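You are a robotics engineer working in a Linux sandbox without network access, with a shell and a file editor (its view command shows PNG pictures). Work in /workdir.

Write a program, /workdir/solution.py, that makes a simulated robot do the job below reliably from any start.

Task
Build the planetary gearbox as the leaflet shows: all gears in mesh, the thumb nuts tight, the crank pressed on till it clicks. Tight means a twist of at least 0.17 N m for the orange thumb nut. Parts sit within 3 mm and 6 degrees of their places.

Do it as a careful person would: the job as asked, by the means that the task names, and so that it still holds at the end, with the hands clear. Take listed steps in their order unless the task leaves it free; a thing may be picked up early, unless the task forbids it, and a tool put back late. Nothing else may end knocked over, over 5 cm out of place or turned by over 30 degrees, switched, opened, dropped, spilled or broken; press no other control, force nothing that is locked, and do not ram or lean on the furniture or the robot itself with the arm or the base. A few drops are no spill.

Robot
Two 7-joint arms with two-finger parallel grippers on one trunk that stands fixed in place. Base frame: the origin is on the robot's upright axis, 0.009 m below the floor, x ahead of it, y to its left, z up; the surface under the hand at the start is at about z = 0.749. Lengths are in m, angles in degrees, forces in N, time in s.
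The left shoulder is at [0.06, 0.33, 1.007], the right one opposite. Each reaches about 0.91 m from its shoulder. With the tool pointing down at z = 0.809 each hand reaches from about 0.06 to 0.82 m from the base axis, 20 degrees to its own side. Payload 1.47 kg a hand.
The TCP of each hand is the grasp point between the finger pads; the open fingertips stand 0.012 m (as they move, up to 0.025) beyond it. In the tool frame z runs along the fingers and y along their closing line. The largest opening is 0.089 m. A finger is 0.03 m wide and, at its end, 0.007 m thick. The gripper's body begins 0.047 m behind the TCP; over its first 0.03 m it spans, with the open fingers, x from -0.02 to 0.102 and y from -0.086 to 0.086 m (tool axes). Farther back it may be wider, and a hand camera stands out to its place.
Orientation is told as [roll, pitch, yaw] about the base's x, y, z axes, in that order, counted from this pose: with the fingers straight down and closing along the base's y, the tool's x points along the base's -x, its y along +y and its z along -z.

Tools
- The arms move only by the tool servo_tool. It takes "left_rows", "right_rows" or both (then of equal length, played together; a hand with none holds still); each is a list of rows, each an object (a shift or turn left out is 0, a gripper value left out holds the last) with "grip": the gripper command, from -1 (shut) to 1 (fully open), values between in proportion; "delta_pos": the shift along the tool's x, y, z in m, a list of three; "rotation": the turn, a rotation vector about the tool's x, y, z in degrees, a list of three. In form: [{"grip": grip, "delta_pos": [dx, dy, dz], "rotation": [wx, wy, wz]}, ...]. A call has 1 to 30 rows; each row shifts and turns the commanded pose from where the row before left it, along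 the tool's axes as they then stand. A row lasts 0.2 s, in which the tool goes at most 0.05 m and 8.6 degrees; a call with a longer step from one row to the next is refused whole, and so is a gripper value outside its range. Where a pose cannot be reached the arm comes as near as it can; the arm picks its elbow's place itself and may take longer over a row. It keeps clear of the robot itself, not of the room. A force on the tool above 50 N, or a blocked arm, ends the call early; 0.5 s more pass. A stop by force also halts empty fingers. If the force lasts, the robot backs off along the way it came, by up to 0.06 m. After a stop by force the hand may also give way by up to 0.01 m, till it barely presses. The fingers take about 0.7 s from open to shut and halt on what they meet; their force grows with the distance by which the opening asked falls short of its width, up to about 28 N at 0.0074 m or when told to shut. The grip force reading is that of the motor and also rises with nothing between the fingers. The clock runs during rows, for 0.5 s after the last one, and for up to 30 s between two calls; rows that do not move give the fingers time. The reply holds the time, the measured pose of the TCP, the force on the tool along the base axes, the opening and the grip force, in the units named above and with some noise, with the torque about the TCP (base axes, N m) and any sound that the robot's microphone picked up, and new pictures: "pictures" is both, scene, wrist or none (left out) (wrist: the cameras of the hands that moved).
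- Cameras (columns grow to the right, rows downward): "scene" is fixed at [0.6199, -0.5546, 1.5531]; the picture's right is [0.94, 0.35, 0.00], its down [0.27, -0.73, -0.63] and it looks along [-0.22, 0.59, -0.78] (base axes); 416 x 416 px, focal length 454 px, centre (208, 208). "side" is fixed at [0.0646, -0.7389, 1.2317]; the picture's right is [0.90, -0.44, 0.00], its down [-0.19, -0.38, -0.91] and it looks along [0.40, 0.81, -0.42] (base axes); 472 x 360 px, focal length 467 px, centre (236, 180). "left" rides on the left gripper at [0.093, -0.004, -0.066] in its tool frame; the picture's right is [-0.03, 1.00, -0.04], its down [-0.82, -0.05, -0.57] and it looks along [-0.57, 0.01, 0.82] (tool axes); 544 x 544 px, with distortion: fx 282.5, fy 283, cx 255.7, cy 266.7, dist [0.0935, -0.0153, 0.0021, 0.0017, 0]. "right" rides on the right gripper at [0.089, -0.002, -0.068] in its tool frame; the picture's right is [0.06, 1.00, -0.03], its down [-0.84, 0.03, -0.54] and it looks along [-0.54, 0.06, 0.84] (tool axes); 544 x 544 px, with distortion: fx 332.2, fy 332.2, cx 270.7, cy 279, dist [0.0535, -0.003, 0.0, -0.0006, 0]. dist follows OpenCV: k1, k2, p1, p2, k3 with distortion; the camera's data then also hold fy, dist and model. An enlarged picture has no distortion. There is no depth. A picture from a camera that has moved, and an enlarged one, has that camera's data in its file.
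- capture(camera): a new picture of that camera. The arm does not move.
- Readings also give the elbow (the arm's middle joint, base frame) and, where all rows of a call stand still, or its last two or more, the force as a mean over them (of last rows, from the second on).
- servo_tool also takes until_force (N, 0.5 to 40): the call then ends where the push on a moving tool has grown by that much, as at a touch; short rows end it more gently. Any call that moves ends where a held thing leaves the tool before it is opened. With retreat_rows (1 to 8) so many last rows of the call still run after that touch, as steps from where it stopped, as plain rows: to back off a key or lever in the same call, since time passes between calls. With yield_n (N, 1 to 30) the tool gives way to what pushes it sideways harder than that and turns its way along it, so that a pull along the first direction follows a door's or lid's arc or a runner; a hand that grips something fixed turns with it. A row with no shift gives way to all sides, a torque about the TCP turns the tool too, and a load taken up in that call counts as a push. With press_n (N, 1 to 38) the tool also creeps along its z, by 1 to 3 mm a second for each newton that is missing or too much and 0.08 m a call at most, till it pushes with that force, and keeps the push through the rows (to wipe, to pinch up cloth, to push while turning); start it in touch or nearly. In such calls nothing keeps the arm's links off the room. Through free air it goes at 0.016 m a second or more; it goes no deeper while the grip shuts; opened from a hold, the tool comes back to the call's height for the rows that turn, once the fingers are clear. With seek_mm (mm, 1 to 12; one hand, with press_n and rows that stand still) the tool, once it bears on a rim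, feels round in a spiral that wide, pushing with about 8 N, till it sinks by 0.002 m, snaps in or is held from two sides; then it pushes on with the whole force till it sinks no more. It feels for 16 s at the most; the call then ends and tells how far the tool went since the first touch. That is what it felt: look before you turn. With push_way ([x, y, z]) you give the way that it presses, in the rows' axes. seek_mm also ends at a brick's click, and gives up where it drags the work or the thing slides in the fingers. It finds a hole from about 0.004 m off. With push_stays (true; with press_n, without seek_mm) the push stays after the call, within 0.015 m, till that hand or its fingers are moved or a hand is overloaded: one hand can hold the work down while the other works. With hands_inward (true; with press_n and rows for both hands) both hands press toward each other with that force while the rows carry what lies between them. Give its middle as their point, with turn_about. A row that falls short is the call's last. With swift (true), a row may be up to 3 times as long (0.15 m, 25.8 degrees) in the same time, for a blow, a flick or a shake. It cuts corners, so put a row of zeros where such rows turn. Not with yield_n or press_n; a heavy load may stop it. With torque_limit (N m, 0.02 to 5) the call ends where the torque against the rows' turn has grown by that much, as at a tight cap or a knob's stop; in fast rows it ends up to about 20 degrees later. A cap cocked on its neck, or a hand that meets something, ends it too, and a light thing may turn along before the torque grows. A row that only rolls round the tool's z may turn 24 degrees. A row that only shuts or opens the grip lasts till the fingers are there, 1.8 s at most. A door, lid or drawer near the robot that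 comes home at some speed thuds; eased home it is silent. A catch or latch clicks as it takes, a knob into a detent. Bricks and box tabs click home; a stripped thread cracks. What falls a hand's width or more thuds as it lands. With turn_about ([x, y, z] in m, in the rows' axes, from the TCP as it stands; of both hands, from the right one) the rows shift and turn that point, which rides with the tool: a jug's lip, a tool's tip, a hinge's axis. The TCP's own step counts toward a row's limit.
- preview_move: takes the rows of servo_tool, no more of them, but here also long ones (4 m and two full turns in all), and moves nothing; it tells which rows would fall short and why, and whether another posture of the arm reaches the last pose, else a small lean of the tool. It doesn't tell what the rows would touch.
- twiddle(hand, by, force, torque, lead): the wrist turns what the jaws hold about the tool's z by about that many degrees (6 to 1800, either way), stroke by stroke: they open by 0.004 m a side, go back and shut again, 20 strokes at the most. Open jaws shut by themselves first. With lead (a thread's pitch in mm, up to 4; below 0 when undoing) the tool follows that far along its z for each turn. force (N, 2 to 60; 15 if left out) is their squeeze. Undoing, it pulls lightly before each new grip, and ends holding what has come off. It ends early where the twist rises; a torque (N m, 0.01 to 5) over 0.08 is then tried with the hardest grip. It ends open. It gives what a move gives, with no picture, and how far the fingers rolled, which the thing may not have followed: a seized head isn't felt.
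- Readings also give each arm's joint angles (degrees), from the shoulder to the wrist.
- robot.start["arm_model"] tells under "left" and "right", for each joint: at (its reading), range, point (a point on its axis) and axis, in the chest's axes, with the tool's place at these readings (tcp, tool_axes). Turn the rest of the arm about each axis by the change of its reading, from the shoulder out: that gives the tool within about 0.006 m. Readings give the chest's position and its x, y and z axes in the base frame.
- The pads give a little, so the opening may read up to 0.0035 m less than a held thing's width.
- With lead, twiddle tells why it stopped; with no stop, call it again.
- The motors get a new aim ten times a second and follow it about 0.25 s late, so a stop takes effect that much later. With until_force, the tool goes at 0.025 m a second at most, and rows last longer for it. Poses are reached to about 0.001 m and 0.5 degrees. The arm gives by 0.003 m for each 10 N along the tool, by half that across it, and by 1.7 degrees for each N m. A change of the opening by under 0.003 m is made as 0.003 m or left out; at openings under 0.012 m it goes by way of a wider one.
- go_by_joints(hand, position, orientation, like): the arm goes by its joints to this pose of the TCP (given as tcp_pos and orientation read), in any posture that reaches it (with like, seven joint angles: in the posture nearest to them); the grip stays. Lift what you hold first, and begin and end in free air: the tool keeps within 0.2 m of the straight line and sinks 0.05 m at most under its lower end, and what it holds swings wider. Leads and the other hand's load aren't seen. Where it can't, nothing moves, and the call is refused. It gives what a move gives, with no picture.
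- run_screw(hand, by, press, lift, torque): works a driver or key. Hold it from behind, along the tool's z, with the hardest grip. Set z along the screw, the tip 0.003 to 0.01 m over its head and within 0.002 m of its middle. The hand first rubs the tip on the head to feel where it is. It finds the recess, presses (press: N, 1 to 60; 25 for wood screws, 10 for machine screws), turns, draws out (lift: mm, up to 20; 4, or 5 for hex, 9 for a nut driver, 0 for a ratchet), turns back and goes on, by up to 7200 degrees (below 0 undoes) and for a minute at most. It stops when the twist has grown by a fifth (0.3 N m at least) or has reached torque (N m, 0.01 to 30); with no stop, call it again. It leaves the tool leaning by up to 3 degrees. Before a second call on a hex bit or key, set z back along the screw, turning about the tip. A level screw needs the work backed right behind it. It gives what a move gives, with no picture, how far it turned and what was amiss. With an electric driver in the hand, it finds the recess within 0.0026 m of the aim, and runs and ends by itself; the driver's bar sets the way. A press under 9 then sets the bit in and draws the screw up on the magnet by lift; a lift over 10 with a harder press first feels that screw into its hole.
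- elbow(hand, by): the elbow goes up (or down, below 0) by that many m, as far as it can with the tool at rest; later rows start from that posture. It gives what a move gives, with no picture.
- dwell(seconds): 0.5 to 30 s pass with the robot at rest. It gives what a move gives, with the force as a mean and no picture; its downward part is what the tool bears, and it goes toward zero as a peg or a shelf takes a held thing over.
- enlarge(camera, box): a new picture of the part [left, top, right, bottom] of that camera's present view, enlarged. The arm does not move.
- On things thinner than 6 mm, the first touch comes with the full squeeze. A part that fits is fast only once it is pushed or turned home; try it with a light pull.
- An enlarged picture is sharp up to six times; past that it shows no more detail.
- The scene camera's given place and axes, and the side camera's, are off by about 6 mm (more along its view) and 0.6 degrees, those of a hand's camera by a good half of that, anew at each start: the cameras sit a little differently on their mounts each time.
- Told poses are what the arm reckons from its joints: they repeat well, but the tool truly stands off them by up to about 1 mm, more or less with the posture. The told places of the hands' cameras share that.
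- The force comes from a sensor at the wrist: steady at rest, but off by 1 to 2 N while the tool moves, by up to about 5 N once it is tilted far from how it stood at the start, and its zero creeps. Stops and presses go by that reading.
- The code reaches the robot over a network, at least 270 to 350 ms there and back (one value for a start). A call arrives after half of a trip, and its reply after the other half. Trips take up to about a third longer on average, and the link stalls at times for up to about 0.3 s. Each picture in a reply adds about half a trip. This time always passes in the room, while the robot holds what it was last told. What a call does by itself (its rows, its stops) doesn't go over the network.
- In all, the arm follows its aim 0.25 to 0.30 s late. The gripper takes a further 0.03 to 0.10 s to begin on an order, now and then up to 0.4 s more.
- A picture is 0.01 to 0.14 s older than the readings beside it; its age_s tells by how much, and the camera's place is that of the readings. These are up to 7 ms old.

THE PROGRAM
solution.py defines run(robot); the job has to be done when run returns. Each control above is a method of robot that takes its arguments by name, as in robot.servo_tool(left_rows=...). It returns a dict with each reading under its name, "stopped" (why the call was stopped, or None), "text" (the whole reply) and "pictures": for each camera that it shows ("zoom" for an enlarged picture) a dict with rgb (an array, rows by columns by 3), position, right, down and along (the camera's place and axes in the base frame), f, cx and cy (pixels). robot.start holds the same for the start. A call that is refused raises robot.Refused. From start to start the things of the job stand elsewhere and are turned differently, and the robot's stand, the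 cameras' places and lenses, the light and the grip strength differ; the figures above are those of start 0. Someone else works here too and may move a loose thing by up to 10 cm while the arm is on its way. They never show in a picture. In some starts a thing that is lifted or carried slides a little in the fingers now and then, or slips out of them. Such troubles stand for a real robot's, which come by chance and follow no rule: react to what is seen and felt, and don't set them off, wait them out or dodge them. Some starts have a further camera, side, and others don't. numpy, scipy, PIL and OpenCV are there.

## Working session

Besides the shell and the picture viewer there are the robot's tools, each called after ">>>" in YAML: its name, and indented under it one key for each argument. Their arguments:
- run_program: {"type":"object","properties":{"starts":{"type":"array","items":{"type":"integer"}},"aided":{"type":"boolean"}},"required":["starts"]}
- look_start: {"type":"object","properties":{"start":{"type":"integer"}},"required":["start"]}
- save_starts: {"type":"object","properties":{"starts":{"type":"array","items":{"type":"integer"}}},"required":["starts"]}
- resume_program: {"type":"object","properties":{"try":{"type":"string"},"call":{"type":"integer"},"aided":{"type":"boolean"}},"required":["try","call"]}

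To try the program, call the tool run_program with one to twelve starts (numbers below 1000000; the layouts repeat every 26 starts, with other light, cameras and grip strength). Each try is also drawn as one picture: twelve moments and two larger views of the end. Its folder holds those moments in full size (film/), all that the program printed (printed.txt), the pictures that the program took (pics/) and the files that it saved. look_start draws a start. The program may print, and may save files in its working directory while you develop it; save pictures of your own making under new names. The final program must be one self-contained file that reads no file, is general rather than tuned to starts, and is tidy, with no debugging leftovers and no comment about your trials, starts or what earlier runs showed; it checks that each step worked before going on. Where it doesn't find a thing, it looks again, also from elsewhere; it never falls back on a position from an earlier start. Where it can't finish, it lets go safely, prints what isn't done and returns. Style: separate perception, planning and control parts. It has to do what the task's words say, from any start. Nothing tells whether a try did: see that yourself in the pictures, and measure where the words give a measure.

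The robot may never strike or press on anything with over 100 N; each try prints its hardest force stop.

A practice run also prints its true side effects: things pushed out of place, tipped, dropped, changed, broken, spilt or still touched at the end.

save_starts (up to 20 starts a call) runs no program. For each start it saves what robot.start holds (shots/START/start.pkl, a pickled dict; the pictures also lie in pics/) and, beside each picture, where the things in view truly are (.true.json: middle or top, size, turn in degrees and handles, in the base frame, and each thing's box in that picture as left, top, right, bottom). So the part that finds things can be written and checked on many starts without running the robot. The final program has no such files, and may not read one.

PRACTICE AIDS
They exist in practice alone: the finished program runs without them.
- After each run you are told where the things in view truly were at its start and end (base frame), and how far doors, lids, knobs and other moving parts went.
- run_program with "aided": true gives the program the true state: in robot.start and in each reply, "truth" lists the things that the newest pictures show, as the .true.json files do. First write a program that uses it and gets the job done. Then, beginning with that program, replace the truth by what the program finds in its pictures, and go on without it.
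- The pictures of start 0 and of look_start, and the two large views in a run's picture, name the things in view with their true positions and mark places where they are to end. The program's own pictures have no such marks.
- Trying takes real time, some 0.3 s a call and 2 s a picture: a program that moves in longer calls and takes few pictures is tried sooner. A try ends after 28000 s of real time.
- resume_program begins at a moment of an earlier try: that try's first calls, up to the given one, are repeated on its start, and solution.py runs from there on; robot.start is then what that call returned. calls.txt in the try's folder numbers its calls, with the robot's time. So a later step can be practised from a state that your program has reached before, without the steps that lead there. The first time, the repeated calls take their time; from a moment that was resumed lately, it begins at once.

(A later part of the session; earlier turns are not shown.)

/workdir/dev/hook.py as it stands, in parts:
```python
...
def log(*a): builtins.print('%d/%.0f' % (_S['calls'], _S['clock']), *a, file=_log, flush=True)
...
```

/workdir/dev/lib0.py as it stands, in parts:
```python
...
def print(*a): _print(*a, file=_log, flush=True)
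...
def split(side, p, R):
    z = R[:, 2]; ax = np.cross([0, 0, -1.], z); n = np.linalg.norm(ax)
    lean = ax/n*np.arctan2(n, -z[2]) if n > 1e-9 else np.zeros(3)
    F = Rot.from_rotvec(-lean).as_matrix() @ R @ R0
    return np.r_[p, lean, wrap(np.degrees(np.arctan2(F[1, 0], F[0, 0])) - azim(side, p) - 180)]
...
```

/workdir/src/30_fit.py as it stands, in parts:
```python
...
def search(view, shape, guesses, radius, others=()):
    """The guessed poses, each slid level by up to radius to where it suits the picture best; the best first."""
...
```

>>> run_program:
  starts: [0,1,2,3,4,5,7,8]
  aided: true

```text
start 0: the program ran to its end; ended at 1443 s after 793 calls; force stops 0; side effects: none; picture: runs/030_start0/film.png
truly, at the start (base frame, m): gearbox base middle [0.431, 0.039, 0.787], turned -78.0 degrees; red bearing middle [0.481, -0.103, 0.753], turned 104.0 degrees; red bearing middle [0.359, -0.085, 0.753], turned 155.0 degrees; red bearing middle [0.281, 0.07, 0.753], turned 145.0 degrees; red bearing middle [0.327, 0.186, 0.753], turned -36.0 degrees; red bearing middle [0.261, 0.213, 0.753], turned 35.0 degrees; planet carrier middle [0.552, 0.223, 0.758], turned -50.0 degrees; ring gear middle [0.371, 0.31, 0.761], turned -157.0 degrees; planet gear middle [0.557, 0.023, 0.762], turned 29.0 degrees; planet gear middle [0.593, 0.384, 0.762], turned -69.0 degrees; planet gear middle [0.446, 0.21, 0.762], turned 35.0 degrees; sun gear middle [0.339, -0.303, 0.777], turned 14.0 degrees; three-armed bridge middle [0.473, -0.217, 0.754], turned -99.0 degrees; white spacer middle [0.518, 0.326, 0.758], turned 168.0 degrees; white spacer middle [0.631, -0.175, 0.758], turned -167.0 degrees; white spacer middle [0.324, -0.042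, 0.758], turned 93.0 degrees
truly, at the end (base frame, m): gearbox base middle [0.425, 0.035, 0.787], turned -89.0 degrees; red bearing middle [0.426, 0.035, 0.767], turned 92.0 degrees; red bearing middle [0.407, 0.066, 0.776], turned 177.0 degrees; red bearing middle [0.462, 0.036, 0.776], turned 160.0 degrees; red bearing middle [0.409, 0.003, 0.776], turned -48.0 degrees; red bearing middle [0.426, 0.035, 0.813], turned 18.0 degrees; planet carrier middle [0.422, 0.027, 0.773], turned -119.0 degrees; ring gear middle [0.421, 0.028, 0.775], turned 151.0 degrees; planet gear middle [0.407, 0.066, 0.787], turned 32.0 degrees; planet gear middle [0.462, 0.036, 0.787], turned -89.0 degrees; planet gear middle [0.409, 0.004, 0.787], turned 30.0 degrees; sun gear middle [0.426, 0.035, 0.801], turned 16.0 degrees; three-armed bridge middle [0.444, 0.035, 0.81], turned -90.0 degrees; white spacer middle [0.391, -0.026, 0.796], turned 161.0 degrees; white spacer middle [0.497, 0.036, 0.796], turned -165.0 degrees; white spacer middle [0.39, 0.096, 0.796], turned 74.0 degrees
Stopped, because the crank is not home. Not built in: 1 x crank.

start 1: the program ran to its end; ended at 671 s after 381 calls; force stops 0; side effects: none; picture: runs/030_start1/film.png
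truly, at the start (base frame, m): gearbox base middle [0.605, -0.124, 0.779], turned -91.0 degrees; red bearing middle [0.432, -0.039, 0.745], turned -72.0 degrees; red bearing middle [0.468, -0.128, 0.745], turned -9.0 degrees; red bearing middle [0.793, -0.15, 0.745], turned 159.0 degrees; red bearing middle [0.497, -0.268, 0.745], turned -10.0 degrees; red bearing middle [0.433, -0.093, 0.745], turned 83.0 degrees; planet carrier middle [0.717, 0.058, 0.751], turned -149.0 degrees; ring gear middle [0.456, 0.123, 0.753], turned 154.0 degrees; planet gear middle [0.72, 0.186, 0.754], turned -49.0 degrees; planet gear middle [0.797, -0.233, 0.754], turned 70.0 degrees; planet gear middle [0.585, 0.059, 0.754], turned -94.0 degrees; sun gear middle [0.653, -0.441, 0.769], turned 177.0 degrees; three-armed bridge middle [0.615, -0.295, 0.746], turned -95.0 degrees; white spacer middle [0.621, 0.147, 0.75], turned 10.0 degrees; white spacer middle [0.462, -0.485, 0.75], turned 162.0 degrees; white spacer middle [0.478, -0.356, 0.75], turned 179.0 degrees
truly, at the end (base frame, m): gearbox base middle [0.605, -0.124, 0.779], turned -91.0 degrees; red bearing middle [0.641, -0.124, 0.769], turned -69.0 degrees; red bearing middle [0.587, -0.155, 0.769], turned -37.0 degrees; red bearing middle [0.793, -0.15, 0.745], turned 159.0 degrees; red bearing middle [0.605, -0.124, 0.759], turned -14.0 degrees; red bearing middle [0.587, -0.093, 0.769], turned 85.0 degrees; planet carrier middle [0.6, -0.116, 0.766], turned 119.0 degrees; ring gear middle [0.6, -0.131, 0.767], turned 150.0 degrees; planet gear middle [0.722, 0.19, 0.754], turned -49.0 degrees; planet gear middle [0.797, -0.233, 0.754], turned 70.0 degrees; planet gear middle [0.641, -0.125, 0.779], turned -90.0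 degrees; sun gear middle [0.653, -0.441, 0.769], turned 177.0 degrees; three-armed bridge middle [0.615, -0.295, 0.746], turned -95.0 degrees; white spacer middle [0.621, 0.147, 0.75], turned 10.0 degrees; white spacer middle [0.462, -0.485, 0.75], turned 162.0 degrees; white spacer middle [0.478, -0.356, 0.75], turned 179.0 degrees
Stopped, because the arm stopped on its way. Not built in: 1 x bearing, 2 x planet gear, 1 x sun gear, 3 x spacer, 1 x bridge, 3 x thumb nut, 1 x crank.

start 2: the program ran to its end; ended at 1717 s after 942 calls; force stops 0; side effects: none; picture: runs/030_start2/film.png
truly, at the start (base frame, m): gearbox base middle [0.571, 0.063, 0.772], turned -94.0 degrees; red bearing middle [0.406, 0.14, 0.738], turned -174.0 degrees; red bearing middle [0.432, 0.259, 0.738], turned 124.0 degrees; red bearing middle [0.42, -0.108, 0.738], turned -120.0 degrees; red bearing middle [0.731, -0.049, 0.738], turned -104.0 degrees; red bearing middle [0.337, -0.179, 0.738], turned 168.0 degrees; planet carrier middle [0.683, 0.263, 0.744], turned -92.0 degrees; ring gear middle [0.562, 0.317, 0.746], turned -94.0 degrees; planet gear middle [0.512, 0.169, 0.747], turned 68.0 degrees; planet gear middle [0.419, -0.206, 0.747], turned -130.0 degrees; planet gear middle [0.668, 0.423, 0.747], turned 150.0 degrees; sun gear middle [0.395, -0.028, 0.762], turned -96.0 degrees; three-armed bridge middle [0.519, -0.101, 0.739], turned -93.0 degrees; white spacer middle [0.817, 0.374, 0.743], turned -72.0 degrees; white spacer middle [0.393, 0.033, 0.743], turned 128.0 degrees; white spacer middle [0.567, 0.41, 0.743], turned 64.0 degrees
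truly, at the end (base frame, m): gearbox base middle [0.57, 0.065, 0.772], turned -102.0 degrees; red bearing middle [0.57, 0.065, 0.752], turned 179.0 degrees; red bearing middle [0.605, 0.055, 0.762], turned 109.0 degrees; red bearing middle [0.562, 0.1, 0.762], turned -141.0 degrees; red bearing middle [0.57, 0.065, 0.798], turned -113.0 degrees; red bearing middle [0.544, 0.04, 0.762], turned 165.0 degrees; planet carrier middle [0.563, 0.059, 0.758], turned -136.0 degrees; ring gear middle [0.578, 0.063, 0.76], turned -102.0 degrees; planet gear middle [0.561, 0.1, 0.772], turned 61.0 degrees; planet gear middle [0.544, 0.041, 0.772], turned -150.0 degrees; planet gear middle [0.604, 0.055, 0.772], turned 149.0 degrees; sun gear middle [0.57, 0.065, 0.786], turned -107.0 degrees; three-armed bridge middle [0.587, 0.061, 0.795], turned -102.0 degrees; white spacer middle [0.64, 0.05, 0.781], turned -78.0 degrees; white spacer middle [0.523, 0.012, 0.781], turned 117.0 degrees; white spacer middle [0.548, 0.132, 0.781], turned 50.0 degrees
Stopped, because no crank can be got at. Not built in: 1 x crank.

start 3: the program ran to its end; ended at 767 s after 444 calls; force stops 0; side effects: none; picture: runs/030_start3/film.png
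truly, at the start (base frame, m): gearbox base middle [0.475, -0.028, 0.784], turned 79.0 degrees; red bearing middle [0.33, -0.247, 0.75], turned 168.0 degrees; red bearing middle [0.305, 0.147, 0.75], turned 165.0 degrees; red bearing middle [0.291, 0.022, 0.75], turned -43.0 degrees; red bearing middle [0.321, 0.259, 0.75], turned -131.0 degrees; red bearing middle [0.397, -0.34, 0.75], turned 166.0 degrees; planet carrier middle [0.597, 0.12, 0.756], turned 68.0 degrees; ring gear middle [0.442, 0.184, 0.758], turned 0.0 degrees; planet gear middle [0.733, 0.246, 0.759], turned -75.0 degrees; planet gear middle [0.486, 0.345, 0.759], turned -136.0 degrees; planet gear middle [0.614, -0.25, 0.759], turned 58.0 degrees; sun gear middle [0.553, -0.229, 0.774], turned -82.0 degrees; three-armed bridge middle [0.429, -0.2, 0.751], turned -97.0 degrees; white spacer middle [0.24, -0.261, 0.755], turned -96.0 degrees; white spacer middle [0.646, 0.264, 0.755], turned 16.0 degrees; white spacer middle [0.437, -0.32, 0.755], turned -4.0 degrees
truly, at the end (base frame, m): gearbox base middle [0.475, -0.028, 0.784], turned 79.0 degrees; red bearing middle [0.502, -0.004, 0.774], turned -149.0 degrees; red bearing middle [0.475, -0.028, 0.764], turned 169.0 degrees; red bearing middle [0.512, 0.077, 0.757], turned 106.0 degrees; red bearing middle [0.441, -0.016, 0.774], turned -131.0 degrees; red bearing middle [0.482, -0.063, 0.774], turned -140.0 degrees; planet carrier middle [0.482, -0.022, 0.771], turned 42.0 degrees; ring gear middle [0.48, -0.024, 0.772], turned -51.0 degrees; planet gear middle [0.684, 0.24, 0.759], turned -90.0 degrees; planet gear middle [0.444, -0.046, 0.781], turned -153.0 degrees; planet gear middle [0.616, -0.25, 0.759], turned 58.0 degrees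; sun gear middle [0.553, -0.229, 0.774], turned -82.0 degrees; three-armed bridge middle [0.429, -0.2, 0.751], turned -97.0 degrees; white spacer middle [0.24, -0.261, 0.755], turned -96.0 degrees; white spacer middle [0.646, 0.264, 0.755], turned 16.0 degrees; white spacer middle [0.437, -0.32, 0.755], turned -4.0 degrees
Stopped, because the planet gear is not between the fingers as planned. Not built in: 1 x bearing, 3 x planet gear, 1 x sun gear, 3 x spacer, 1 x bridge, 3 x thumb nut, 1 x crank.

start 4: the program ran to its end; ended at 1551 s after 837 calls; force stops 0; side effects: none; picture: runs/030_start4/film.png
truly, at the start (base frame, m): gearbox base middle [0.423, -0.065, 0.781], turned -101.0 degrees; red bearing middle [0.571, 0.125, 0.747], turned -105.0 degrees; red bearing middle [0.474, -0.225, 0.747], turned -174.0 degrees; red bearing middle [0.31, -0.119, 0.747], turned -66.0 degrees; red bearing middle [0.577, -0.186, 0.747], turned -87.0 degrees; red bearing middle [0.526, -0.239, 0.747], turned -134.0 degrees; planet carrier middle [0.48, 0.109, 0.752], turned -55.0 degrees; ring gear middle [0.323, 0.129, 0.755], turned -101.0 degrees; planet gear middle [0.528, -0.378, 0.756], turned 102.0 degrees; planet gear middle [0.46, 0.223, 0.756], turned -79.0 degrees; planet gear middle [0.66, 0.232, 0.756], turned -42.0 degrees; sun gear middle [0.284, -0.024, 0.771], turned 24.0 degrees; three-armed bridge middle [0.441, -0.324, 0.748], turned -69.0 degrees; white spacer middle [0.348, 0.262, 0.752], turned 25.0 degrees; white spacer middle [0.693, -0.357, 0.752], turned 125.0 degrees; white spacer middle [0.249, -0.165, 0.752], turned 134.0 degrees
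truly, at the end (base frame, m): gearbox base middle [0.431, -0.065, 0.781], turned -115.0 degrees; red bearing middle [0.428, -0.028, 0.77], turned -135.0 degrees; red bearing middle [0.463, -0.08, 0.771], turned 166.0 degrees; red bearing middle [0.431, -0.065, 0.761], turned -77.0 degrees; red bearing middle [0.43, -0.065, 0.807], turned -102.0 degrees; red bearing middle [0.401, -0.085, 0.77], turned -120.0 degrees; planet carrier middle [0.439, -0.068, 0.767], turned -26.0 degrees; ring gear middle [0.439, -0.068, 0.769], turned -115.0 degrees; planet gear middle [0.428, -0.028, 0.781], turned 99.0 degrees; planet gear middle [0.463, -0.08, 0.781], turned -80.0 degrees; planet gear middle [0.401, -0.084, 0.781], turned -110.0 degrees; sun gear middle [0.43, -0.065, 0.795], turned 12.0 degrees; three-armed bridge middle [0.446, -0.072, 0.804], turned -115.0 degrees; white spacer middle [0.372, -0.105, 0.79], turned 17.0 degrees; white spacer middle [0.495, -0.094, 0.79], turned 110.0 degrees; white spacer middle [0.424, 0.005, 0.79], turned 122.0 degrees
Stopped, because no crank can be got at. Not built in: 1 x crank.

start 5: the program ran to its end; ended at 1655 s after 955 calls; force stops 0; side effects: none; picture: runs/030_start5/film.png
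truly, at the start (base frame, m): gearbox base middle [0.57, 0.204, 0.772], turned -73.0 degrees; red bearing middle [0.348, 0.375, 0.738], turned -53.0 degrees; red bearing middle [0.406, 0.213, 0.738], turned -128.0 degrees; red bearing middle [0.37, 0.142, 0.738], turned -61.0 degrees; red bearing middle [0.411, 0.02, 0.738], turned -156.0 degrees; red bearing middle [0.377, 0.089, 0.738], turned 134.0 degrees; planet carrier middle [0.627, 0.383, 0.744], turned -97.0 degrees; ring gear middle [0.46, 0.442, 0.747], turned -66.0 degrees; planet gear middle [0.436, -0.199, 0.747], turned -152.0 degrees; planet gear middle [0.74, 0.545, 0.747], turned 46.0 degrees; planet gear middle [0.544, 0.565, 0.747], turned -154.0 degrees; sun gear middle [0.744, -0.096, 0.763], turned 170.0 degrees; three-armed bridge middle [0.579, 0.017, 0.739], turned -76.0 degrees; white spacer middle [0.343, 0.447, 0.744], turned -2.0 degrees; white spacer middle [0.372, 0.278, 0.744], turned 88.0 degrees; white spacer middle [0.431, 0.142, 0.744], turned 61.0 degrees
truly, at the end (base frame, m): gearbox base middle [0.565, 0.201, 0.772], turned -77.0 degrees; red bearing middle [0.601, 0.206, 0.762], turned -58.0 degrees; red bearing middle [0.565, 0.2, 0.752], turned -141.0 degrees; red bearing middle [0.564, 0.201, 0.798], turned -63.0 degrees; red bearing middle [0.542, 0.228, 0.762], turned 161.0 degrees; red bearing middle [0.552, 0.167, 0.762], turned -165.0 degrees; planet carrier middle [0.562, 0.192, 0.759], turned -111.0 degrees; ring gear middle [0.573, 0.202, 0.761], turned -77.0 degrees; planet gear middle [0.553, 0.167, 0.772], turned -163.0 degrees; planet gear middle [0.601, 0.207, 0.772], turned 108.0 degrees; planet gear middle [0.542, 0.228, 0.772], turned -161.0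 degrees; sun gear middle [0.565, 0.201, 0.786], turned 167.0 degrees; three-armed bridge middle [0.581, 0.205, 0.795], turned -77.0 degrees; white spacer middle [0.516, 0.253, 0.782], turned -3.0 degrees; white spacer middle [0.633, 0.216, 0.782], turned 81.0 degrees; white spacer middle [0.543, 0.133, 0.782], turned 56.0 degrees
Stopped, because the crank is not home. Not built in: 1 x crank.

start 7: the program ran to its end; ended at 1412 s after 772 calls; force stops 0; side effects: none; picture: runs/030_start7/film.png
truly, at the start (base frame, m): gearbox base middle [0.581, 0.065, 0.786], turned -85.0 degrees; red bearing middle [0.651, 0.178, 0.752], turned 120.0 degrees; red bearing middle [0.419, 0.16, 0.752], turned -158.0 degrees; red bearing middle [0.444, 0.031, 0.752], turned 0.0 degrees; red bearing middle [0.415, 0.303, 0.752], turned -5.0 degrees; red bearing middle [0.447, 0.112, 0.752], turned -21.0 degrees; planet carrier middle [0.687, 0.26, 0.758], turned -96.0 degrees; ring gear middle [0.53, 0.301, 0.76], turned -115.0 degrees; planet gear middle [0.416, 0.372, 0.761], turned 168.0 degrees; planet gear middle [0.713, 0.374, 0.761], turned -160.0 degrees; planet gear middle [0.865, 0.292, 0.761], turned -114.0 degrees; sun gear middle [0.766, 0.103, 0.776], turned 174.0 degrees; three-armed bridge middle [0.526, -0.127, 0.753], turned -151.0 degrees; white spacer middle [0.39, -0.076, 0.757], turned -122.0 degrees; white spacer middle [0.35, -0.17, 0.757], turned -8.0 degrees; white spacer middle [0.39, 0.08, 0.757], turned 43.0 degrees
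truly, at the end (base frame, m): gearbox base middle [0.464, -0.026, 0.786], turned -99.0 degrees; red bearing middle [0.499, -0.032, 0.776], turned 98.0 degrees; red bearing middle [0.464, -0.025, 0.812], turned -174.0 degrees; red bearing middle [0.464, -0.026, 0.766], turned -11.0 degrees; red bearing middle [0.451, 0.008, 0.776], turned -33.0 degrees; red bearing middle [0.441, -0.054, 0.776], turned -41.0 degrees; planet carrier middle [0.458, -0.033, 0.772], turned -129.0 degrees; ring gear middle [0.472, -0.027, 0.774], turned -99.0 degrees; planet gear middle [0.451, 0.008, 0.786], turned 144.0 degrees; planet gear middle [0.441, -0.054, 0.786], turned 172.0 degrees; planet gear middle [0.499, -0.031, 0.786], turned -126.0 degrees; sun gear middle [0.464, -0.026, 0.8], turned 153.0 degrees; three-armed bridge middle [0.453, -0.039, 0.809], turned 141.0 degrees; white spacer middle [0.42, -0.081, 0.795], turned -135.0 degrees; white spacer middle [0.439, 0.041, 0.795], turned -13.0 degrees; white spacer middle [0.534, -0.037, 0.795], turned 33.0 degrees
Stopped, because the arm stopped on its way. Not built in: 1 x thumb nut, 1 x crank.

start 8: the program ran to its end; ended at 553 s after 337 calls; force stops 0; side effects: none; picture: runs/030_start8/film.png
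truly, at the start (base frame, m): gearbox base middle [0.599, -0.064, 0.786], turned 87.0 degrees; red bearing middle [0.346, 0.178, 0.752], turned 96.0 degrees; red bearing middle [0.352, 0.137, 0.752], turned -65.0 degrees; red bearing middle [0.33, -0.326, 0.752], turned -53.0 degrees; red bearing middle [0.597, 0.115, 0.752], turned -21.0 degrees; red bearing middle [0.384, -0.433, 0.752], turned 12.0 degrees; planet carrier middle [0.353, 0.01, 0.757], turned 43.0 degrees; ring gear middle [0.462, 0.204, 0.76], turned -110.0 degrees; planet gear middle [0.622, 0.202, 0.761], turned -15.0 degrees; planet gear middle [0.641, -0.44, 0.761], turned -101.0 degrees; planet gear middle [0.475, -0.378, 0.761], turned 21.0 degrees; sun gear middle [0.624, -0.254, 0.776], turned 10.0 degrees; three-armed bridge middle [0.469, -0.256, 0.753], turned -95.0 degrees; white spacer middle [0.436, -0.021, 0.757], turned 146.0 degrees; white spacer middle [0.602, 0.245, 0.757], turned 11.0 degrees; white spacer middle [0.509, 0.273, 0.757], turned -77.0 degrees
truly, at the end (base frame, m): gearbox base middle [0.598, -0.065, 0.786], turned 87.0 degrees; red bearing middle [0.559, 0.098, 0.761], turned 38.0 degrees; red bearing middle [0.559, 0.098, 0.768], turned -64.0 degrees; red bearing middle [0.33, -0.326, 0.752], turned -53.0 degrees; red bearing middle [0.598, -0.065, 0.766], turned -22.0 degrees; red bearing middle [0.46, -0.434, 0.752], turned 11.0 degrees; planet carrier middle [0.538, 0.081, 0.757], turned 40.0 degrees; ring gear middle [0.462, 0.204, 0.76], turned -110.0 degrees; planet gear middle [0.622, 0.202, 0.761], turned -15.0 degrees; planet gear middle [0.641, -0.44, 0.761], turned -101.0 degrees; planet gear middle [0.475, -0.378, 0.761], turned 21.0 degrees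; sun gear middle [0.624, -0.254, 0.776], turned 10.0 degrees; three-armed bridge middle [0.469, -0.256, 0.753], turned -95.0 degrees; white spacer middle [0.436, -0.021, 0.757], turned 146.0 degrees; white spacer middle [0.602, 0.245, 0.757], turned 11.0 degrees; white spacer middle [0.509, 0.273, 0.757], turned -77.0 degrees
Stopped, because the bearing sits badly in the fingers. Not built in: 4 x bearing, 1 x ring gear, 3 x planet gear, 1 x sun gear, 3 x spacer, 1 x bridge, 3 x thumb nut, 1 x crank.
```

```bash
cd /workdir; dev/D 030
```

```text
start0 seated 18 793/1443 wall 3970 relays 2 | 491[15]:thumb nut is not home; 520[15]:thumb nut is not home; 549[15]:thumb nut is not home; 720[18]:crank is not home; 729[18]:crank is not home; 738[18]:crank is not home; 747[18]:crank is not home; 756[18]:crank is not home; 765[18]:crank is not home; 774[18]:crank is not home; 783[18]:crank is not home; 792[18]:crank is not home
start1 seated 7 381/670 wall 749 relays 0 | 289[7]:arm stopped on its way; 300[7]:arm stopped on its way; 311[7]:arm stopped on its way; 322[7]:arm stopped on its way; 333[7]:arm stopped on its way; 344[7]:arm stopped on its way; 355[7]:arm stopped on its way; 366[7]:arm stopped on its way; 377[7]:arm stopped on its way
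start2 seated 18 942/1716 wall 4162 relays 3 | 520[15]:thumb nut is not home; 548[15]:thumb nut is not home; 617[16]:thumb nut is not home; 649[16]:thumb nut is not home; 716[17]:thumb nut is not home; 744[17]:thumb nut is not home; 780[18]:crank is not where it was; 822[18]:no crank can be got at; 839[18]:no crank can be got at; 856[18]:no crank can be got at; 873[18]:no crank can be got at; 890[18]:no crank can be got at; 907[18]:no crank can be got at; 924[18]:no crank can be got at; 941[18]:no crank can be got at
start3 seated 6 444/766 wall 954 relays 0 | 163[2]:bearing has left fingers; 279[6]:planet gear has left fingers; 319[6]:planet gear does not go in; 336[6]:planet gear does not go in; 353[6]:planet gear does not go in; 371[6]:planet gear does not go in; 389[6]:planet gear does not go in; 406[6]:planet gear does not go in; 407[6]:planet gear has left fingers; 443[6]:planet gear is not between fingers as planned
start4 seated 18 837/1551 wall 4905 relays 0 | 325[9]:sun gear is not where it was; 498[15]:thumb nut is not home; 527[15]:thumb nut is not home; 606[16]:thumb nut is not home; 639[16]:thumb nut is not home; 666[16]:thumb nut is not home; 756[17]:thumb nut is not home; 783[17]:thumb nut is not home; 810[17]:thumb nut is not home; 836[18]:no crank can be got at; 836[18]:no crank can be got at; 836[18]:no crank can be got at; 836[18]:no crank can be got at; 836[18]:no crank can be got at; 836[18]:no crank can be got at; 836[18]:no crank can be got at; 836[18]:no crank can be got at; 836[18]:no crank can be got at
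start5 seated 18 955/1654 wall 4499 relays 3 | 494[15]:thumb nut is not home; 632[17]:thumb nut is not home; 659[17]:thumb nut is not home; 686[17]:thumb nut is not home; 715[17]:thumb nut is not home; 746[17]:thumb nut is not home; 773[17]:thumb nut is not home; 800[17]:thumb nut is not home; 827[17]:thumb nut is not home; 882[18]:crank is not home; 891[18]:crank is not home; 900[18]:crank is not home; 909[18]:crank is not home; 918[18]:crank is not home; 927[18]:crank is not home; 936[18]:crank is not home; 945[18]:crank is not home; 954[18]:crank is not home
start7 seated 17 772/1412 wall 3405 relays 9 | 599[16]:thumb nut is not home; 678[17]:thumb nut is not home; 704[17]:thumb nut is not home; 717[17]:thumb nut is not where it was; 726[17]:thumb nut is not where it was; 734[17]:thumb nut is not where it was; 746[17]:arm stopped on its way; 750[17]:thumb nut is not where it was; 761[17]:thumb nut is not where it was; 771[17]:arm stopped on its way
start8 seated 2 337/553 wall 739 relays 1 | 165[2]:bearing is not between fingers as planned; 180[2]:bearing does not go in; 228[2]:bearing is not home; 247[2]:bearing is not home; 266[2]:bearing is not home; 285[2]:bearing is not home; 304[2]:bearing is not home; 323[2]:bearing sits badly in fingers; 333[2]:bearing sits badly in fingers
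```

```bash
cd /workdir; W=170 dev/L 030_0 452 580 | grep -v "FIND_\|PLACE\|FETCH\|CHECK" | head -130
```

```text
452 l 9 [500.8 53.6 134.1] [-0.2 0.2 176.8] F [-0.2 -0.3 -0.6] g24.0
453 fit thumb nut (500.1 54.6 104.6 y11.7 t1.5) d [0. 1.1 -0.5] dy-0.0 s0.92
454 fit bridge (431.6 38.4 56.0 y132.0 t0.0) d [0.3 -0.9 -0.] dy-0.1 s0.93
455 fit stud (500.3 53.6 61.0 y0.0 t0.0) d [-0.8 0.7 0.] dy0.0 s1.00
456 l 6 uf5 [501.3 54.1 108.8] [0. 1.9 176.9] F [0.1 -0.2 -0.5] g24.0
457 l 14 uf2.2 [501.3 53.5 102.4] [0. 1.9 176.9] F [-0.2 -0.2 -0.2] g24.0 @8: TOUCH
458 l 9 uf2.2 [500.8 54. 101.9] [0. 1.9 176.9] F [-0.4 -0.2 -0.4] g24.0 @4: TOUCH
459 l 8 uf2.2 [501. 54. 102.2] [0. 1.9 176.9] F [-0.2 0. 0.] g24.0 @2: TOUCH
459 SUNK 7.1
459 LET_GO
460 l 1 [501.8 54.1 102.4] [0. 1.9 176.9] F [0.1 0. -0.2] g31.4
460 RUN_DOWN thumb nut(500.0 53.8 72.4 y11.7 t0.1) seat:thumb nut[500.3 53.6 65.3] (500.0 53.8 101.5 y-3.3 t0.0)
461 l 1 uf4 [500.6 53.4 101.3] [0.1 0.3 176.9] F [-0.1 0. -0.4] g31.4
462 l 8 [500.5 53.8 101.5] [0.4 0. -63.3] F [0.1 -0.2 -0.4] g34.6
463 l 14 {'torque_limit': 0.06} [499.9 53.8 100.5] [0. 0.1 26.8] F [0.5 -0.3 0.1] g24.3
464 l 14 [500.2 53.8 100.5] [0.2 -0.1 -63.3] F [0.1 0. -0.6] g33.3
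465 l 14 {'torque_limit': 0.06} [500.5 54. 99.9] [0. 0. 26.7] F [-0.1 -0.1 -0.4] g24.3
466 l 14 [500.4 53.6 100.3] [0.3 0.1 -63.2] F [0.1 -0.1 -0.4] g33.3
467 l 14 {'torque_limit': 0.06} [500.1 54. 98.9] [0.1 0.2 26.6] F [-0.1 0. -0.5] g24.3
468 l 14 [499.9 53.4 99.4] [0.2 -0.1 -63.2] F [0. -0.2 -0.3] g33.3
469 l 14 {'torque_limit': 0.06} [500.3 53.8 98.9] [0.2 0. 93.4] F [0.8 0.6 -0.1] g24.3 @13: the torque grew by the amount asked
470 l 6 [500.4 53.9 99.1] [-0.1 -0.2 -176.2] F [0. -0.4 -0.4] g33.3
470 TIGHTEN
471 l 1 [500.3 53.9 98.9] [-0.2 -0.3 -176.5] F [0.2 0. -0.2] g24.3
472 l 4 [500.2 53.9 98.9] [-0.1 -0.2 179.5] F [0.3 -0.1 -0.5] g24.3
473 l 4 [500.2 53.9 98.9] [-0.1 -0.2 175.6] F [0.3 -0.2 -0.3] g24.3
474 l 4 [500.2 53.9 98.9] [-0.1 -0.2 171.5] F [0.2 0.1 -0.5] g24.3
475 l 4 [500.2 53.9 98.9] [-0.1 -0.2 167.6] F [0.2 0. -0.4] g24.3
476 l 4 [500.2 53.9 98.9] [-0.1 -0.2 163.7] F [0. -0.2 -0.5] g24.3
477 l 4 [500.2 53.9 98.9] [-0.1 -0.2 159.6] F [0. -0.1 -0.7] g24.3
478 l 4 [500.2 53.9 98.8] [-0.1 -0.2 155.5] F [0.2 -0.3 -0.4] g24.3
479 l 4 [500.2 53.9 98.8] [-0.1 -0.2 151.4] F [0.2 -0.2 -0.4] g24.3
480 l 4 [500.2 53.9 98.8] [-0.1 -0.2 147.5] F [-0.2 -0.2 -0.4] g24.3
481 l 4 [500.2 53.9 98.8] [-0.1 -0.2 143.4] F [0.1 -0.3 -0.4] g24.3
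482 l 4 [500.2 53.9 98.8] [-0.1 -0.2 139.5] F [-2.4 1.3 5.7] g24.3
483 l 4 [500.2 53.9 98.8] [-0.1 -0.1 135.6] F [-2.4 1.1 5.5] g24.3
484 l 4 [500.2 53.9 98.8] [-0.1 -0.1 131.7] F [-2.5 1.1 5.7] g24.3
485 l 4 [500.2 53.9 98.8] [-0.1 -0.1 127.4] F [-2.4 1. 6.2] g24.3
486 l 4 [500.3 53.9 98.8] [-0.1 -0.1 123.8] F [-2.9 0.8 5.7] g24.3
487 l 1 [500.2 53.9 98.8] [-0.1 -0.1 123.8] F [0. -0.2 -0.6] g33.3
487 INSPECT thumb nut(500.2 54.0 69.7 y-41.2 t0.1)
489 l 3 [464.4 99.2 175.] [0. 0.1 123.5] F [-0.1 -0.4 -0.6] g33.3
490 fit [488, 490] thumb nut (500.0 54.0 67.8 y-39.5 t0.8) d [-0.4 0.3 -1.9] dy1.7 s0.97
491 fit bridge (431.3 38.5 56.1 y132.1 t0.0) d [0.5 -0.5 0.] dy0.1 s0.93
491 SETBACK the thumb nut is not home
492 l 1 [464.2 99.9 175.7] [0.1 0.1 123.4] F [0.1 -0.1 -0.6] g30.4
493 l 9 [500.4 54. 126.8] [0. -0.1 -174.4] F [0. -0.1 -0.4] g30.4
493 RUN_DOWN thumb nut(500.0 54.0 67.8 y-39.5 t0.8) seat:thumb nut[500.8 53.2 65.3] (500.0 54.0 96.9 y5.5 t0.0)
494 l 6 uf4 [500.3 53.8 97.1] [0. -0.2 -174.5] F [0.2 0. -0.2] g30.4
495 l 6 [499.8 53.6 97.3] [0.2 -0.1 -84.4] F [0.1 -0.1 -0.5] g33.3
496 l 14 {'torque_limit': 0.06} [499.7 53.9 96.4] [0.1 -0.1 5.1] F [0.5 0.5 2.7] g24.0
497 l 14 [500.6 54.5 96.4] [-0.1 -0.3 -84.4] F [0.2 -0.5 -0.4] g33.3
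498 l 14 {'torque_limit': 0.06} [500. 54.1 96.] [-0.1 -0.1 40.1] F [0.9 -0.4 0.3] g24.0 @14: the torque grew by the amount asked
499 l 6 [500.2 54.2 96.] [0. 0. 130.6] F [0.2 0. -0.3] g33.3
499 TIGHTEN
500 l 1 [500.1 54.1 95.9] [0. 0. 130.4] F [0.2 -0.2 -0.2] g24.0
501 l 4 [500.1 54.1 95.9] [0. 0. 126.4] F [0. -0.3 -0.2] g24.0
502 l 4 [500.1 54.1 95.9] [0. 0. 122.8] F [0. -0.3 -0.4] g24.0
503 l 4 [500.1 54.1 95.9] [0. 0. 118.7] F [0.4 -0.1 -0.6] g24.0
504 l 4 [500. 54. 95.9] [0. 0. 114.5] F [0.3 0. -0.4] g24.0
505 l 4 [500. 54. 95.9] [0. 0. 110.6] F [0.1 -0.2 -0.2] g24.0
506 l 4 [500. 54. 95.9] [0. 0. 106.5] F [0.3 0.1 -0.3] g24.0
507 l 4 [500. 54. 95.9] [0. 0. 102.4] F [0.1 0.1 -0.4] g24.0
508 l 4 [500. 54. 95.9] [0. 0. 98.8] F [0.2 -0.2 -0.3] g24.0
509 l 4 [500. 54. 95.9] [-0.1 0. 94.6] F [-0.1 0.1 -0.2] g24.0
510 l 4 [500. 54. 95.8] [-0.1 0. 90.5] F [0.3 0. -0.6] g24.0
511 l 4 [500. 54. 95.8] [-0.1 0. 86.4] F [-2.6 1.4 5.6] g24.0
512 l 4 [500. 54. 95.8] [-0.1 0. 82.6] F [-2.7 1.4 6.] g24.0
513 l 4 [500.1 54. 95.8] [0. 0. 78.7] F [-2.9 1.8 6.1] g24.0
514 l 4 [500.1 54. 95.8] [0. 0. 74.5] F [-3.2 1.4 5.6] g24.0
515 l 4 [500.1 54. 95.8] [0. 0.1 70.5] F [-3.2 1.2 5.8] g24.0
516 l 1 [500.1 54. 95.8] [-0.1 0. 70.5] F [0.1 -0.1 -0.4] g33.3
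516 INSPECT thumb nut(500.1 54.0 66.7 y-154.5 t0.8)
518 l 3 [514.5 109.3 171.8] [-0.1 0.1 70.4] F [0.1 -0.3 -0.4] g33.3
519 fit [517, 519] thumb nut (500.0 54.0 66.4 y-155.0 t0.3) d [-0.2 0. -0.3] dy-0.5 s0.97
520 fit bridge (430.9 38.6 56.1 y132.2 t0.0) d [-0.4 0.1 0.] dy0.1 s0.84
520 SETBACK the thumb nut is not home
521 l 1 [515.1 109.9 172.2] [0. 0.1 70.5] F [0.1 0. -0.5] g30.4
522 l 16 [500.4 54.3 125.3] [0. 0. -170.] F [0.3 0. -0.6] g30.4
522 RUN_DOWN thumb nut(500.0 54.0 66.4 y-155.0 t0.3) seat:thumb nut[500.4 53.3 65.3] (500.0 54.0 95.5 y10.0 t0.0)
523 l 6 uf4 [500. 54.8 95.3] [-0.1 0. -170.] F [0.1 0. -0.3] g30.4
524 l 6 [500.1 53.9 96.1] [0.1 0. -79.6] F [-0.1 0.1 -0.7] g33.3
525 l 14 {'torque_limit': 0.06} [499.9 53.9 94.9] [-0.2 -0.2 9.5] F [0.2 0.8 2.4] g24.0
526 l 14 [500.1 54.9 94.7] [0.4 -0.1 -79.8] F [-0.1 0.3 -0.6] g33.3
527 l 14 {'torque_limit': 0.06} [499.6 53.7 94.3] [0.1 0.1 -166.] F [0.3 -0.2 0.3] g24.0 @8: the torque grew by the amount asked
528 l 6 [499.4 53.8 94.2] [0.3 -0.1 -75.4] F [0. 0.1 -0.5] g33.3
528 TIGHTEN
529 l 1 [499.5 53.9 94.3] [0.2 -0.1 -75.6] F [-0.3 0.2 -0.5] g24.0
530 l 4 [499.6 54. 94.3] [0.2 -0.1 -79.7] F [0.2 0.1 -0.5] g24.0
531 l 4 [499.6 54. 94.3] [0.2 -0.1 -83.4] F [0.3 0.1 -0.4] g24.0
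532 l 4 [499.6 54. 94.3] [0.2 -0.1 -87.8] F [0.3 0. -0.3] g24.0
533 l 4 [499.6 54. 94.2] [0.2 -0.1 -91.4] F [0.1 0. -0.4] g24.0
534 l 4 [499.6 54. 94.2] [0.2 -0.1 -95.5] F [0. -0.2 -0.7] g24.0
535 l 4 [499.7 54. 94.2] [0.2 -0.1 -99.6] F [0.1 0.1 -0.3] g24.0
536 l 4 [499.7 54. 94.2] [0.2 -0.1 -103.5] F [0.3 0. -0.5] g24.0
537 l 4 [499.7 54. 94.2] [0.2 -0.1 -107.6] F [0. 0. -0.4] g24.0
538 l 4 [499.7 54. 94.2] [0.2 -0.1 -111.5] F [-0.1 0. -0.6] g24.0
539 l 4 [499.8 54. 94.2] [0.2 -0.1 -115.7] F [0.1 0.3 -0.5] g24.0
540 l 4 [499.8 53.9 94.2] [0.2 -0.1 -119.9] F [-2.1 0.6 5.7] g24.0
541 l 4 [499.8 53.9 94.2] [0.2 -0.1 -123.8] F [-2. 0.7 5.8] g24.0
542 l 4 [499.9 53.9 94.1] [0.2 -0.1 -127.5] F [-2.6 0.9 5.7] g24.0
543 l 4 [499.9 53.9 94.1] [0.2 -0.1 -131.8] F [-2.7 0.6 5.6] g24.0
544 l 4 [499.9 53.9 94.1] [0.2 -0.1 -135.8] F [-2.3 0.4 6.] g24.0
545 l 1 [499.9 54. 94.1] [0.2 -0.1 -135.8] F [0.2 -0.2 -0.5] g33.3
545 INSPECT thumb nut(499.9 53.9 65.0 y-120.8 t0.2)
547 l 3 [461.7 11.1 171.7] [0.3 0.3 -135.6] F [-0.2 0.1 -0.5] g33.3
548 fit [546, 548] thumb nut (499.7 53.4 64.9 y-121.0 t1.0) d [-0. -0.3 -0.] dy-0.2 s0.96
549 fit bridge (430.8 38.5 56.1 y132.0 t0.0) d [-0.1 -0.1 -0.] dy-0.2 s0.85
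549 SETBACK the thumb nut is not home
550 l 1 [462.1 10.1 170.5] [0.1 0.2 -135.7] F [-0.1 0.2 -0.5] g30.4
551 l 9 [499.7 53.4 123.5] [0.2 -0.1 163.9] F [-0.2 -0.2 -0.2] g30.4
551 RUN_DOWN thumb nut(499.7 53.4 64.9 y-121.0 t1.0) seat:thumb nut[500.3 52.9 65.3] (499.7 53.4 94.0 y-16.0 t0.0)
552 l 6 uf4 [500. 53.2 93.4] [0.1 -0.1 164.] F [0.1 -0.2 -0.4] g30.4
553 l 8 [499.2 53.4 94.4] [0.2 0. -75.9] F [0.3 -0.2 -0.4] g33.3
554 l 14 {'torque_limit': 0.06} [499.5 53.5 93.8] [-0.1 0. -174.9] F [1. 0.1 -0.1] T-0.09 g24.0 @8: the torque grew by the amount asked
555 l 6 [499.7 53.7 94.1] [0.3 0.2 -84.7] F [0.1 0. -0.3] g33.3
555 TIGHTEN
556 l 1 [499.6 53.3 94.1] [0.3 0.2 -85.] F [0.5 0.2 -0.5] g24.0
557 l 4 [499.6 53.3 94.1] [0.3 0.2 -88.7] F [0.4 -0.2 -0.5] g24.0
558 l 4 [499.5 53.3 94.1] [0.3 0.2 -92.8] F [-0.3 -0.5 -0.2] T0.05 g24.0
559 l 4 [499.5 53.3 94.1] [0.3 0.2 -96.6] F [1.7 -0.5 -0.5] g24.0
560 l 4 [499.5 53.3 94.1] [0.3 0.2 -100.5] F [-1.2 0. 0.6] T0.15 g24.0
561 l 4 [499.5 53.3 94.1] [0.2 0.2 -104.6] F [0.7 -0.2 -0.5] T0.12 g24.0
562 l 4 [499.6 53.2 94.1] [0.1 0.2 -108.7] F [1.1 -0.4 -0.3] T0.15 g24.0
563 l 4 [499.6 53.1 94.1] [0.1 0.2 -112.7] F [0.6 -0.6 -0.3] T0.13 g24.0
564 l 4 [499.6 53. 94.1] [0. 0.2 -116.5] F [-0.2 -0.5 -0.1] T0.17 g24.0
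565 l 4 [499.6 52.5 94.1] [0. 0.1 -120.6] F [-0.4 -1.8 -0.2] T0.19 g24.3
566 l 4 [499.4 52.9 94.1] [0.1 0. -124.3] F [1.7 -3.1 -0.4] T0.23 g24.3
567 l 1 [499.3 53.5 94.] [0.1 0. -124.9] F [0. -0.2 -0.6] g33.6
567 INSPECT thumb nut(499.3 53.5 64.9 y-49.9 t1.1)
```

```bash
cd /workdir && cat > dev/T <<'E'
#!/usr/bin/env python3
import sys,glob,re
for d in sorted(glob.glob('/workdir/runs/%s*'%sys.argv[1]),key=lambda d:int(d.split('start')[1])):
    on=False; st=0; strokes=0
    for l in open(d+'/log.txt'):
        if 'RUN_DOWN' in l: strokes=0; st=0
        if 'torque_limit' in l: strokes+=1; st+='torque grew' in l
        if 'TIGHTEN' in l: on=True; T=[]; c=l.split('/')[0]
        elif on and 'servo' in l: T.append(round(100*float(re.search(r' T(-?[\d.]+)',l)[1])))
        elif on:
            on=False
            if max(T)>int(sys.argv[2] if len(sys.argv)>2 else 7): print(d.split('_')[-1],c,'strokes',strokes,'stops',st,*T)
E
chmod +x dev/T; dev/T 030; W=170 dev/L 030_0 690 729 | grep -v "FIND_\|PLACE\|FETCH\|CHECK"
```

```text
start0 555 strokes 1 stops 1 -1 4 5 4 15 12 15 13 17 19 23 -2
start0 607 strokes 9 stops 1 -4 6 6 11 11 13 10 11 16 20 9 29 -2
start0 659 strokes 8 stops 1 -1 12 10 18 14 18 23 18 24 11 31 5
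start2 561 strokes 5 stops 1 -1 3 7 5 7 15 8 18 21 27 0
start2 660 strokes 4 stops 1 -5 3 -1 10 9 9 11 5 16 29 1
start2 759 strokes 6 stops 1 -3 8 -4 12 -8 6 18 23 19 11 21 29 1
start4 537 strokes 3 stops 1 0 -1 -6 8 -4 0 16 9 17 25 1
start4 674 strokes 2 stops 1 6 3 10 -1 12 10 16 14 13 14 21 34 0
start4 818 strokes 2 stops 1 8 2 14 5 7 4 15 13 18 18 23 40 1
start5 514 strokes 8 stops 1 0 4 6 5 8 10 11 17 18 24 0
start5 574 strokes 8 stops 1 0 3 12 11 12 14 16 14 19 20 26 0
start5 833 strokes 1 stops 1 -1 0 2 2 2 11 18 18 8 30 1
start7 517 strokes 8 stops 1 3 1 5 10 12 9 20 17 6 17 9 25 -1
start7 604 strokes 1 stops 1 5 3 5 0 15 21 24 -1
690 r 3 [523.2 -177.9 60.7] [1.5 -11.2 -158.] F [0.7 -0.1 0.5] g68.8
691 r 7 uf4 [522.6 -178.2 26.2] [1.5 -11.2 -158.] F [0.4 0. 0.7] T0.05 g68.8
692 r 1 [523. -178.1 26.] [1.5 -11.2 -158.] F [0.7 -0.1 0.6] g55.0
693 fit crank (512.5 -201.9 10.2 y112.5 t89.6) d [-0.6 -0.1 -0.9] dy0.2 s0.76
693 SET_DOWN
694 r 13 [526. -184. 56.4] [0.4 56.2 -163.] F [-0.1 0.4 0.8] g55.0
695 r 13 uf3 [526.4 -183.8 27.3] [0.3 56.2 -163.1] F [0.1 0.4 1.6] g55.0
695 LET_GO 0.0175
696 r 1 [526.6 -183.7 26.2] [0.3 56.2 -163.1] F [-0.1 0.6 1.] g72.3
697 r 4 [502.4 -191.1 43.2] [0.3 56.2 -163.1] F [-0.1 0.2 0.8] g72.3
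697 PICK crank(539.1 -198.7 0.0 y105.0 t0.0) T(R c0.6 open34 goal(425.8 34.8 70.1 y106.1 t0.0)) (539.1 -198.7 0.0 y105.0 t0.0)
698 r 16 [523.9 -148.9 106.9] [0.1 0. 104.9] F [0.6 0.1 0.5] T0.05 g72.3
699 fit crank (537.4 -198.5 -0.0 y104.8 t0.0) d [-1.7 0.2 -0.] dy-0.2 s0.82
700 r 1 [523.7 -149.1 106.8] [0. 0. 104.9] F [0.7 -0.1 0.7] T0.05 g34.6
701 r 2 [536.7 -197.8 69.2] [0.1 -0.1 105.] F [0.6 0. 0.2] T0.05 g34.6
702 r 9 uf4 [537.2 -198.2 28.] [0. 0. 105.] F [0.8 0. 0.8] T0.06 g34.6
703 r 1 [537.2 -198.2 28.2] [0. 0. 104.9] F [0.8 0. 0.7] T0.06 g19.8
704 fit crank (537.6 -198.7 0.0 y104.9 t0.1) d [0.3 -0.2 0.1] dy-0.0 s0.76
704 INSERT seat:crank[425.8 34.8 70.1] 106.0756
705 r 9 [426.1 35.5 138.9] [0.2 -0.1 106.] F [0.8 0.1 0.6] g19.8
706 fit crank (425.8 35.0 110.3 y106.0 t0.3) d [-0.3 0.1 -0.7] dy0.0 s0.88
707 fit bridge (425.7 34.5 56.3 y120.7 t0.0) d [0.1 -0.7 0.] dy0.2 s0.74
708 fit pin (425.6 34.8 66.2 y0.0 t0.0) d [-0.3 0.7 -0.] dy0.0 s0.98
709 r 7 uf5 [425.5 35.7 112.4] [-0.3 -0.1 106.] F [0.5 0. 0.8] T0.05 g19.8
710 r 14 uf2.2 [425.8 35.7 105.] [-0.3 -0.1 106.] F [0.4 -0.1 0.5] T0.05 g19.8 @8: TOUCH
711 r 8 uf2.2 [425.6 35.4 99.] [-0.3 -0.1 106.] F [1. 0. 0.8] T0.06 g19.8 @8: TOUCH
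712 r 3 uf2.2 [425.6 35.4 99.] [-0.3 -0.1 106.] F [0.9 -0.2 1.] T0.06 g19.8 @3: TOUCH
712 SUNK 1.0
712 LET_GO
713 r 1 [425.6 35.4 99.] [-0.3 -0.1 106.] F [1. -0.1 0.6] T0.06 g27.2
713 PRESS_HOME crank(425.9 34.8 71.1 y106.0 t0.2) seat:crank[425.6 34.8 70.1] (425.9 34.8 99.3 y-74.0 t0.0)
714 r 4 [426. 34.6 129.7] [-0.4 -0.1 106.] F [0.7 -0.1 0.4] T0.06 g27.2
715 r 2 [425.9 34.6 129.5] [-0.3 -0.1 106.] F [0.7 -0.1 0.4] T0.06 g0.0
716 r 5 uf2.2 [426.2 34.8 121.7] [-0.3 -0.1 106.] F [0.7 -0.1 0.5] T0.06 g0.0
717 r 2 [426.4 34.1 133.4] [0.1 -0.1 106.] F [0.9 -0.1 0.3] T0.05 g0.0
717 INSPECT crank(425.9 34.8 70.1 y106.0 t0.2)
719 r 2 [409.7 86.3 178.2] [0. 0. 105.9] F [0.7 0.1 0.7] T0.05 g0.0
720 fit [718, 720] crank (425.9 35.2 70.7 y105.5 t0.1) d [-0.1 -0.8 0.6] dy-0.5 s0.85
720 SETBACK the crank is not home
721 r 1 [409.3 86.6 177.9] [0.1 -0.1 106.] F [0.8 0. 0.6] T0.06 g26.9
722 r 2 [426.2 35.6 128.9] [0. -0.2 105.6] F [0.6 -0.1 0.8] T0.06 g26.9
722 PRESS_HOME crank(425.9 35.2 70.7 y105.5 t0.1) seat:crank[425.6 34.8 70.1] (425.9 35.2 98.9 y-74.5 t0.0)
723 r 1 [426.3 35.4 129.1] [0. -0.1 105.6] F [0.7 -0.1 0.6] T0.05 g26.9
724 r 2 [426.3 35.4 129.1] [0. -0.1 105.6] F [0.7 0. 0.7] T0.06 g0.0
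725 r 5 uf2.2 [426.3 35.4 122.2] [0. -0.1 105.6] F [0.7 -0.1 0.7] T0.06 g0.0
726 r 2 [425.7 35.1 134.3] [0. -0.1 105.6] F [0.7 -0.2 0.5] T0.05 g0.0
726 INSPECT crank(425.9 35.2 70.1 y105.5 t0.1)
728 r 2 [410.1 86.3 177.7] [0. 0. 105.5] F [0.8 -0.1 0.3] T0.05 g0.0
729 fit [727, 729] crank (426.1 34.9 70.9 y106.1 t1.1) d [0.6 -0.1 0.8] dy0.6 s0.82
729 SETBACK the crank is not home
```

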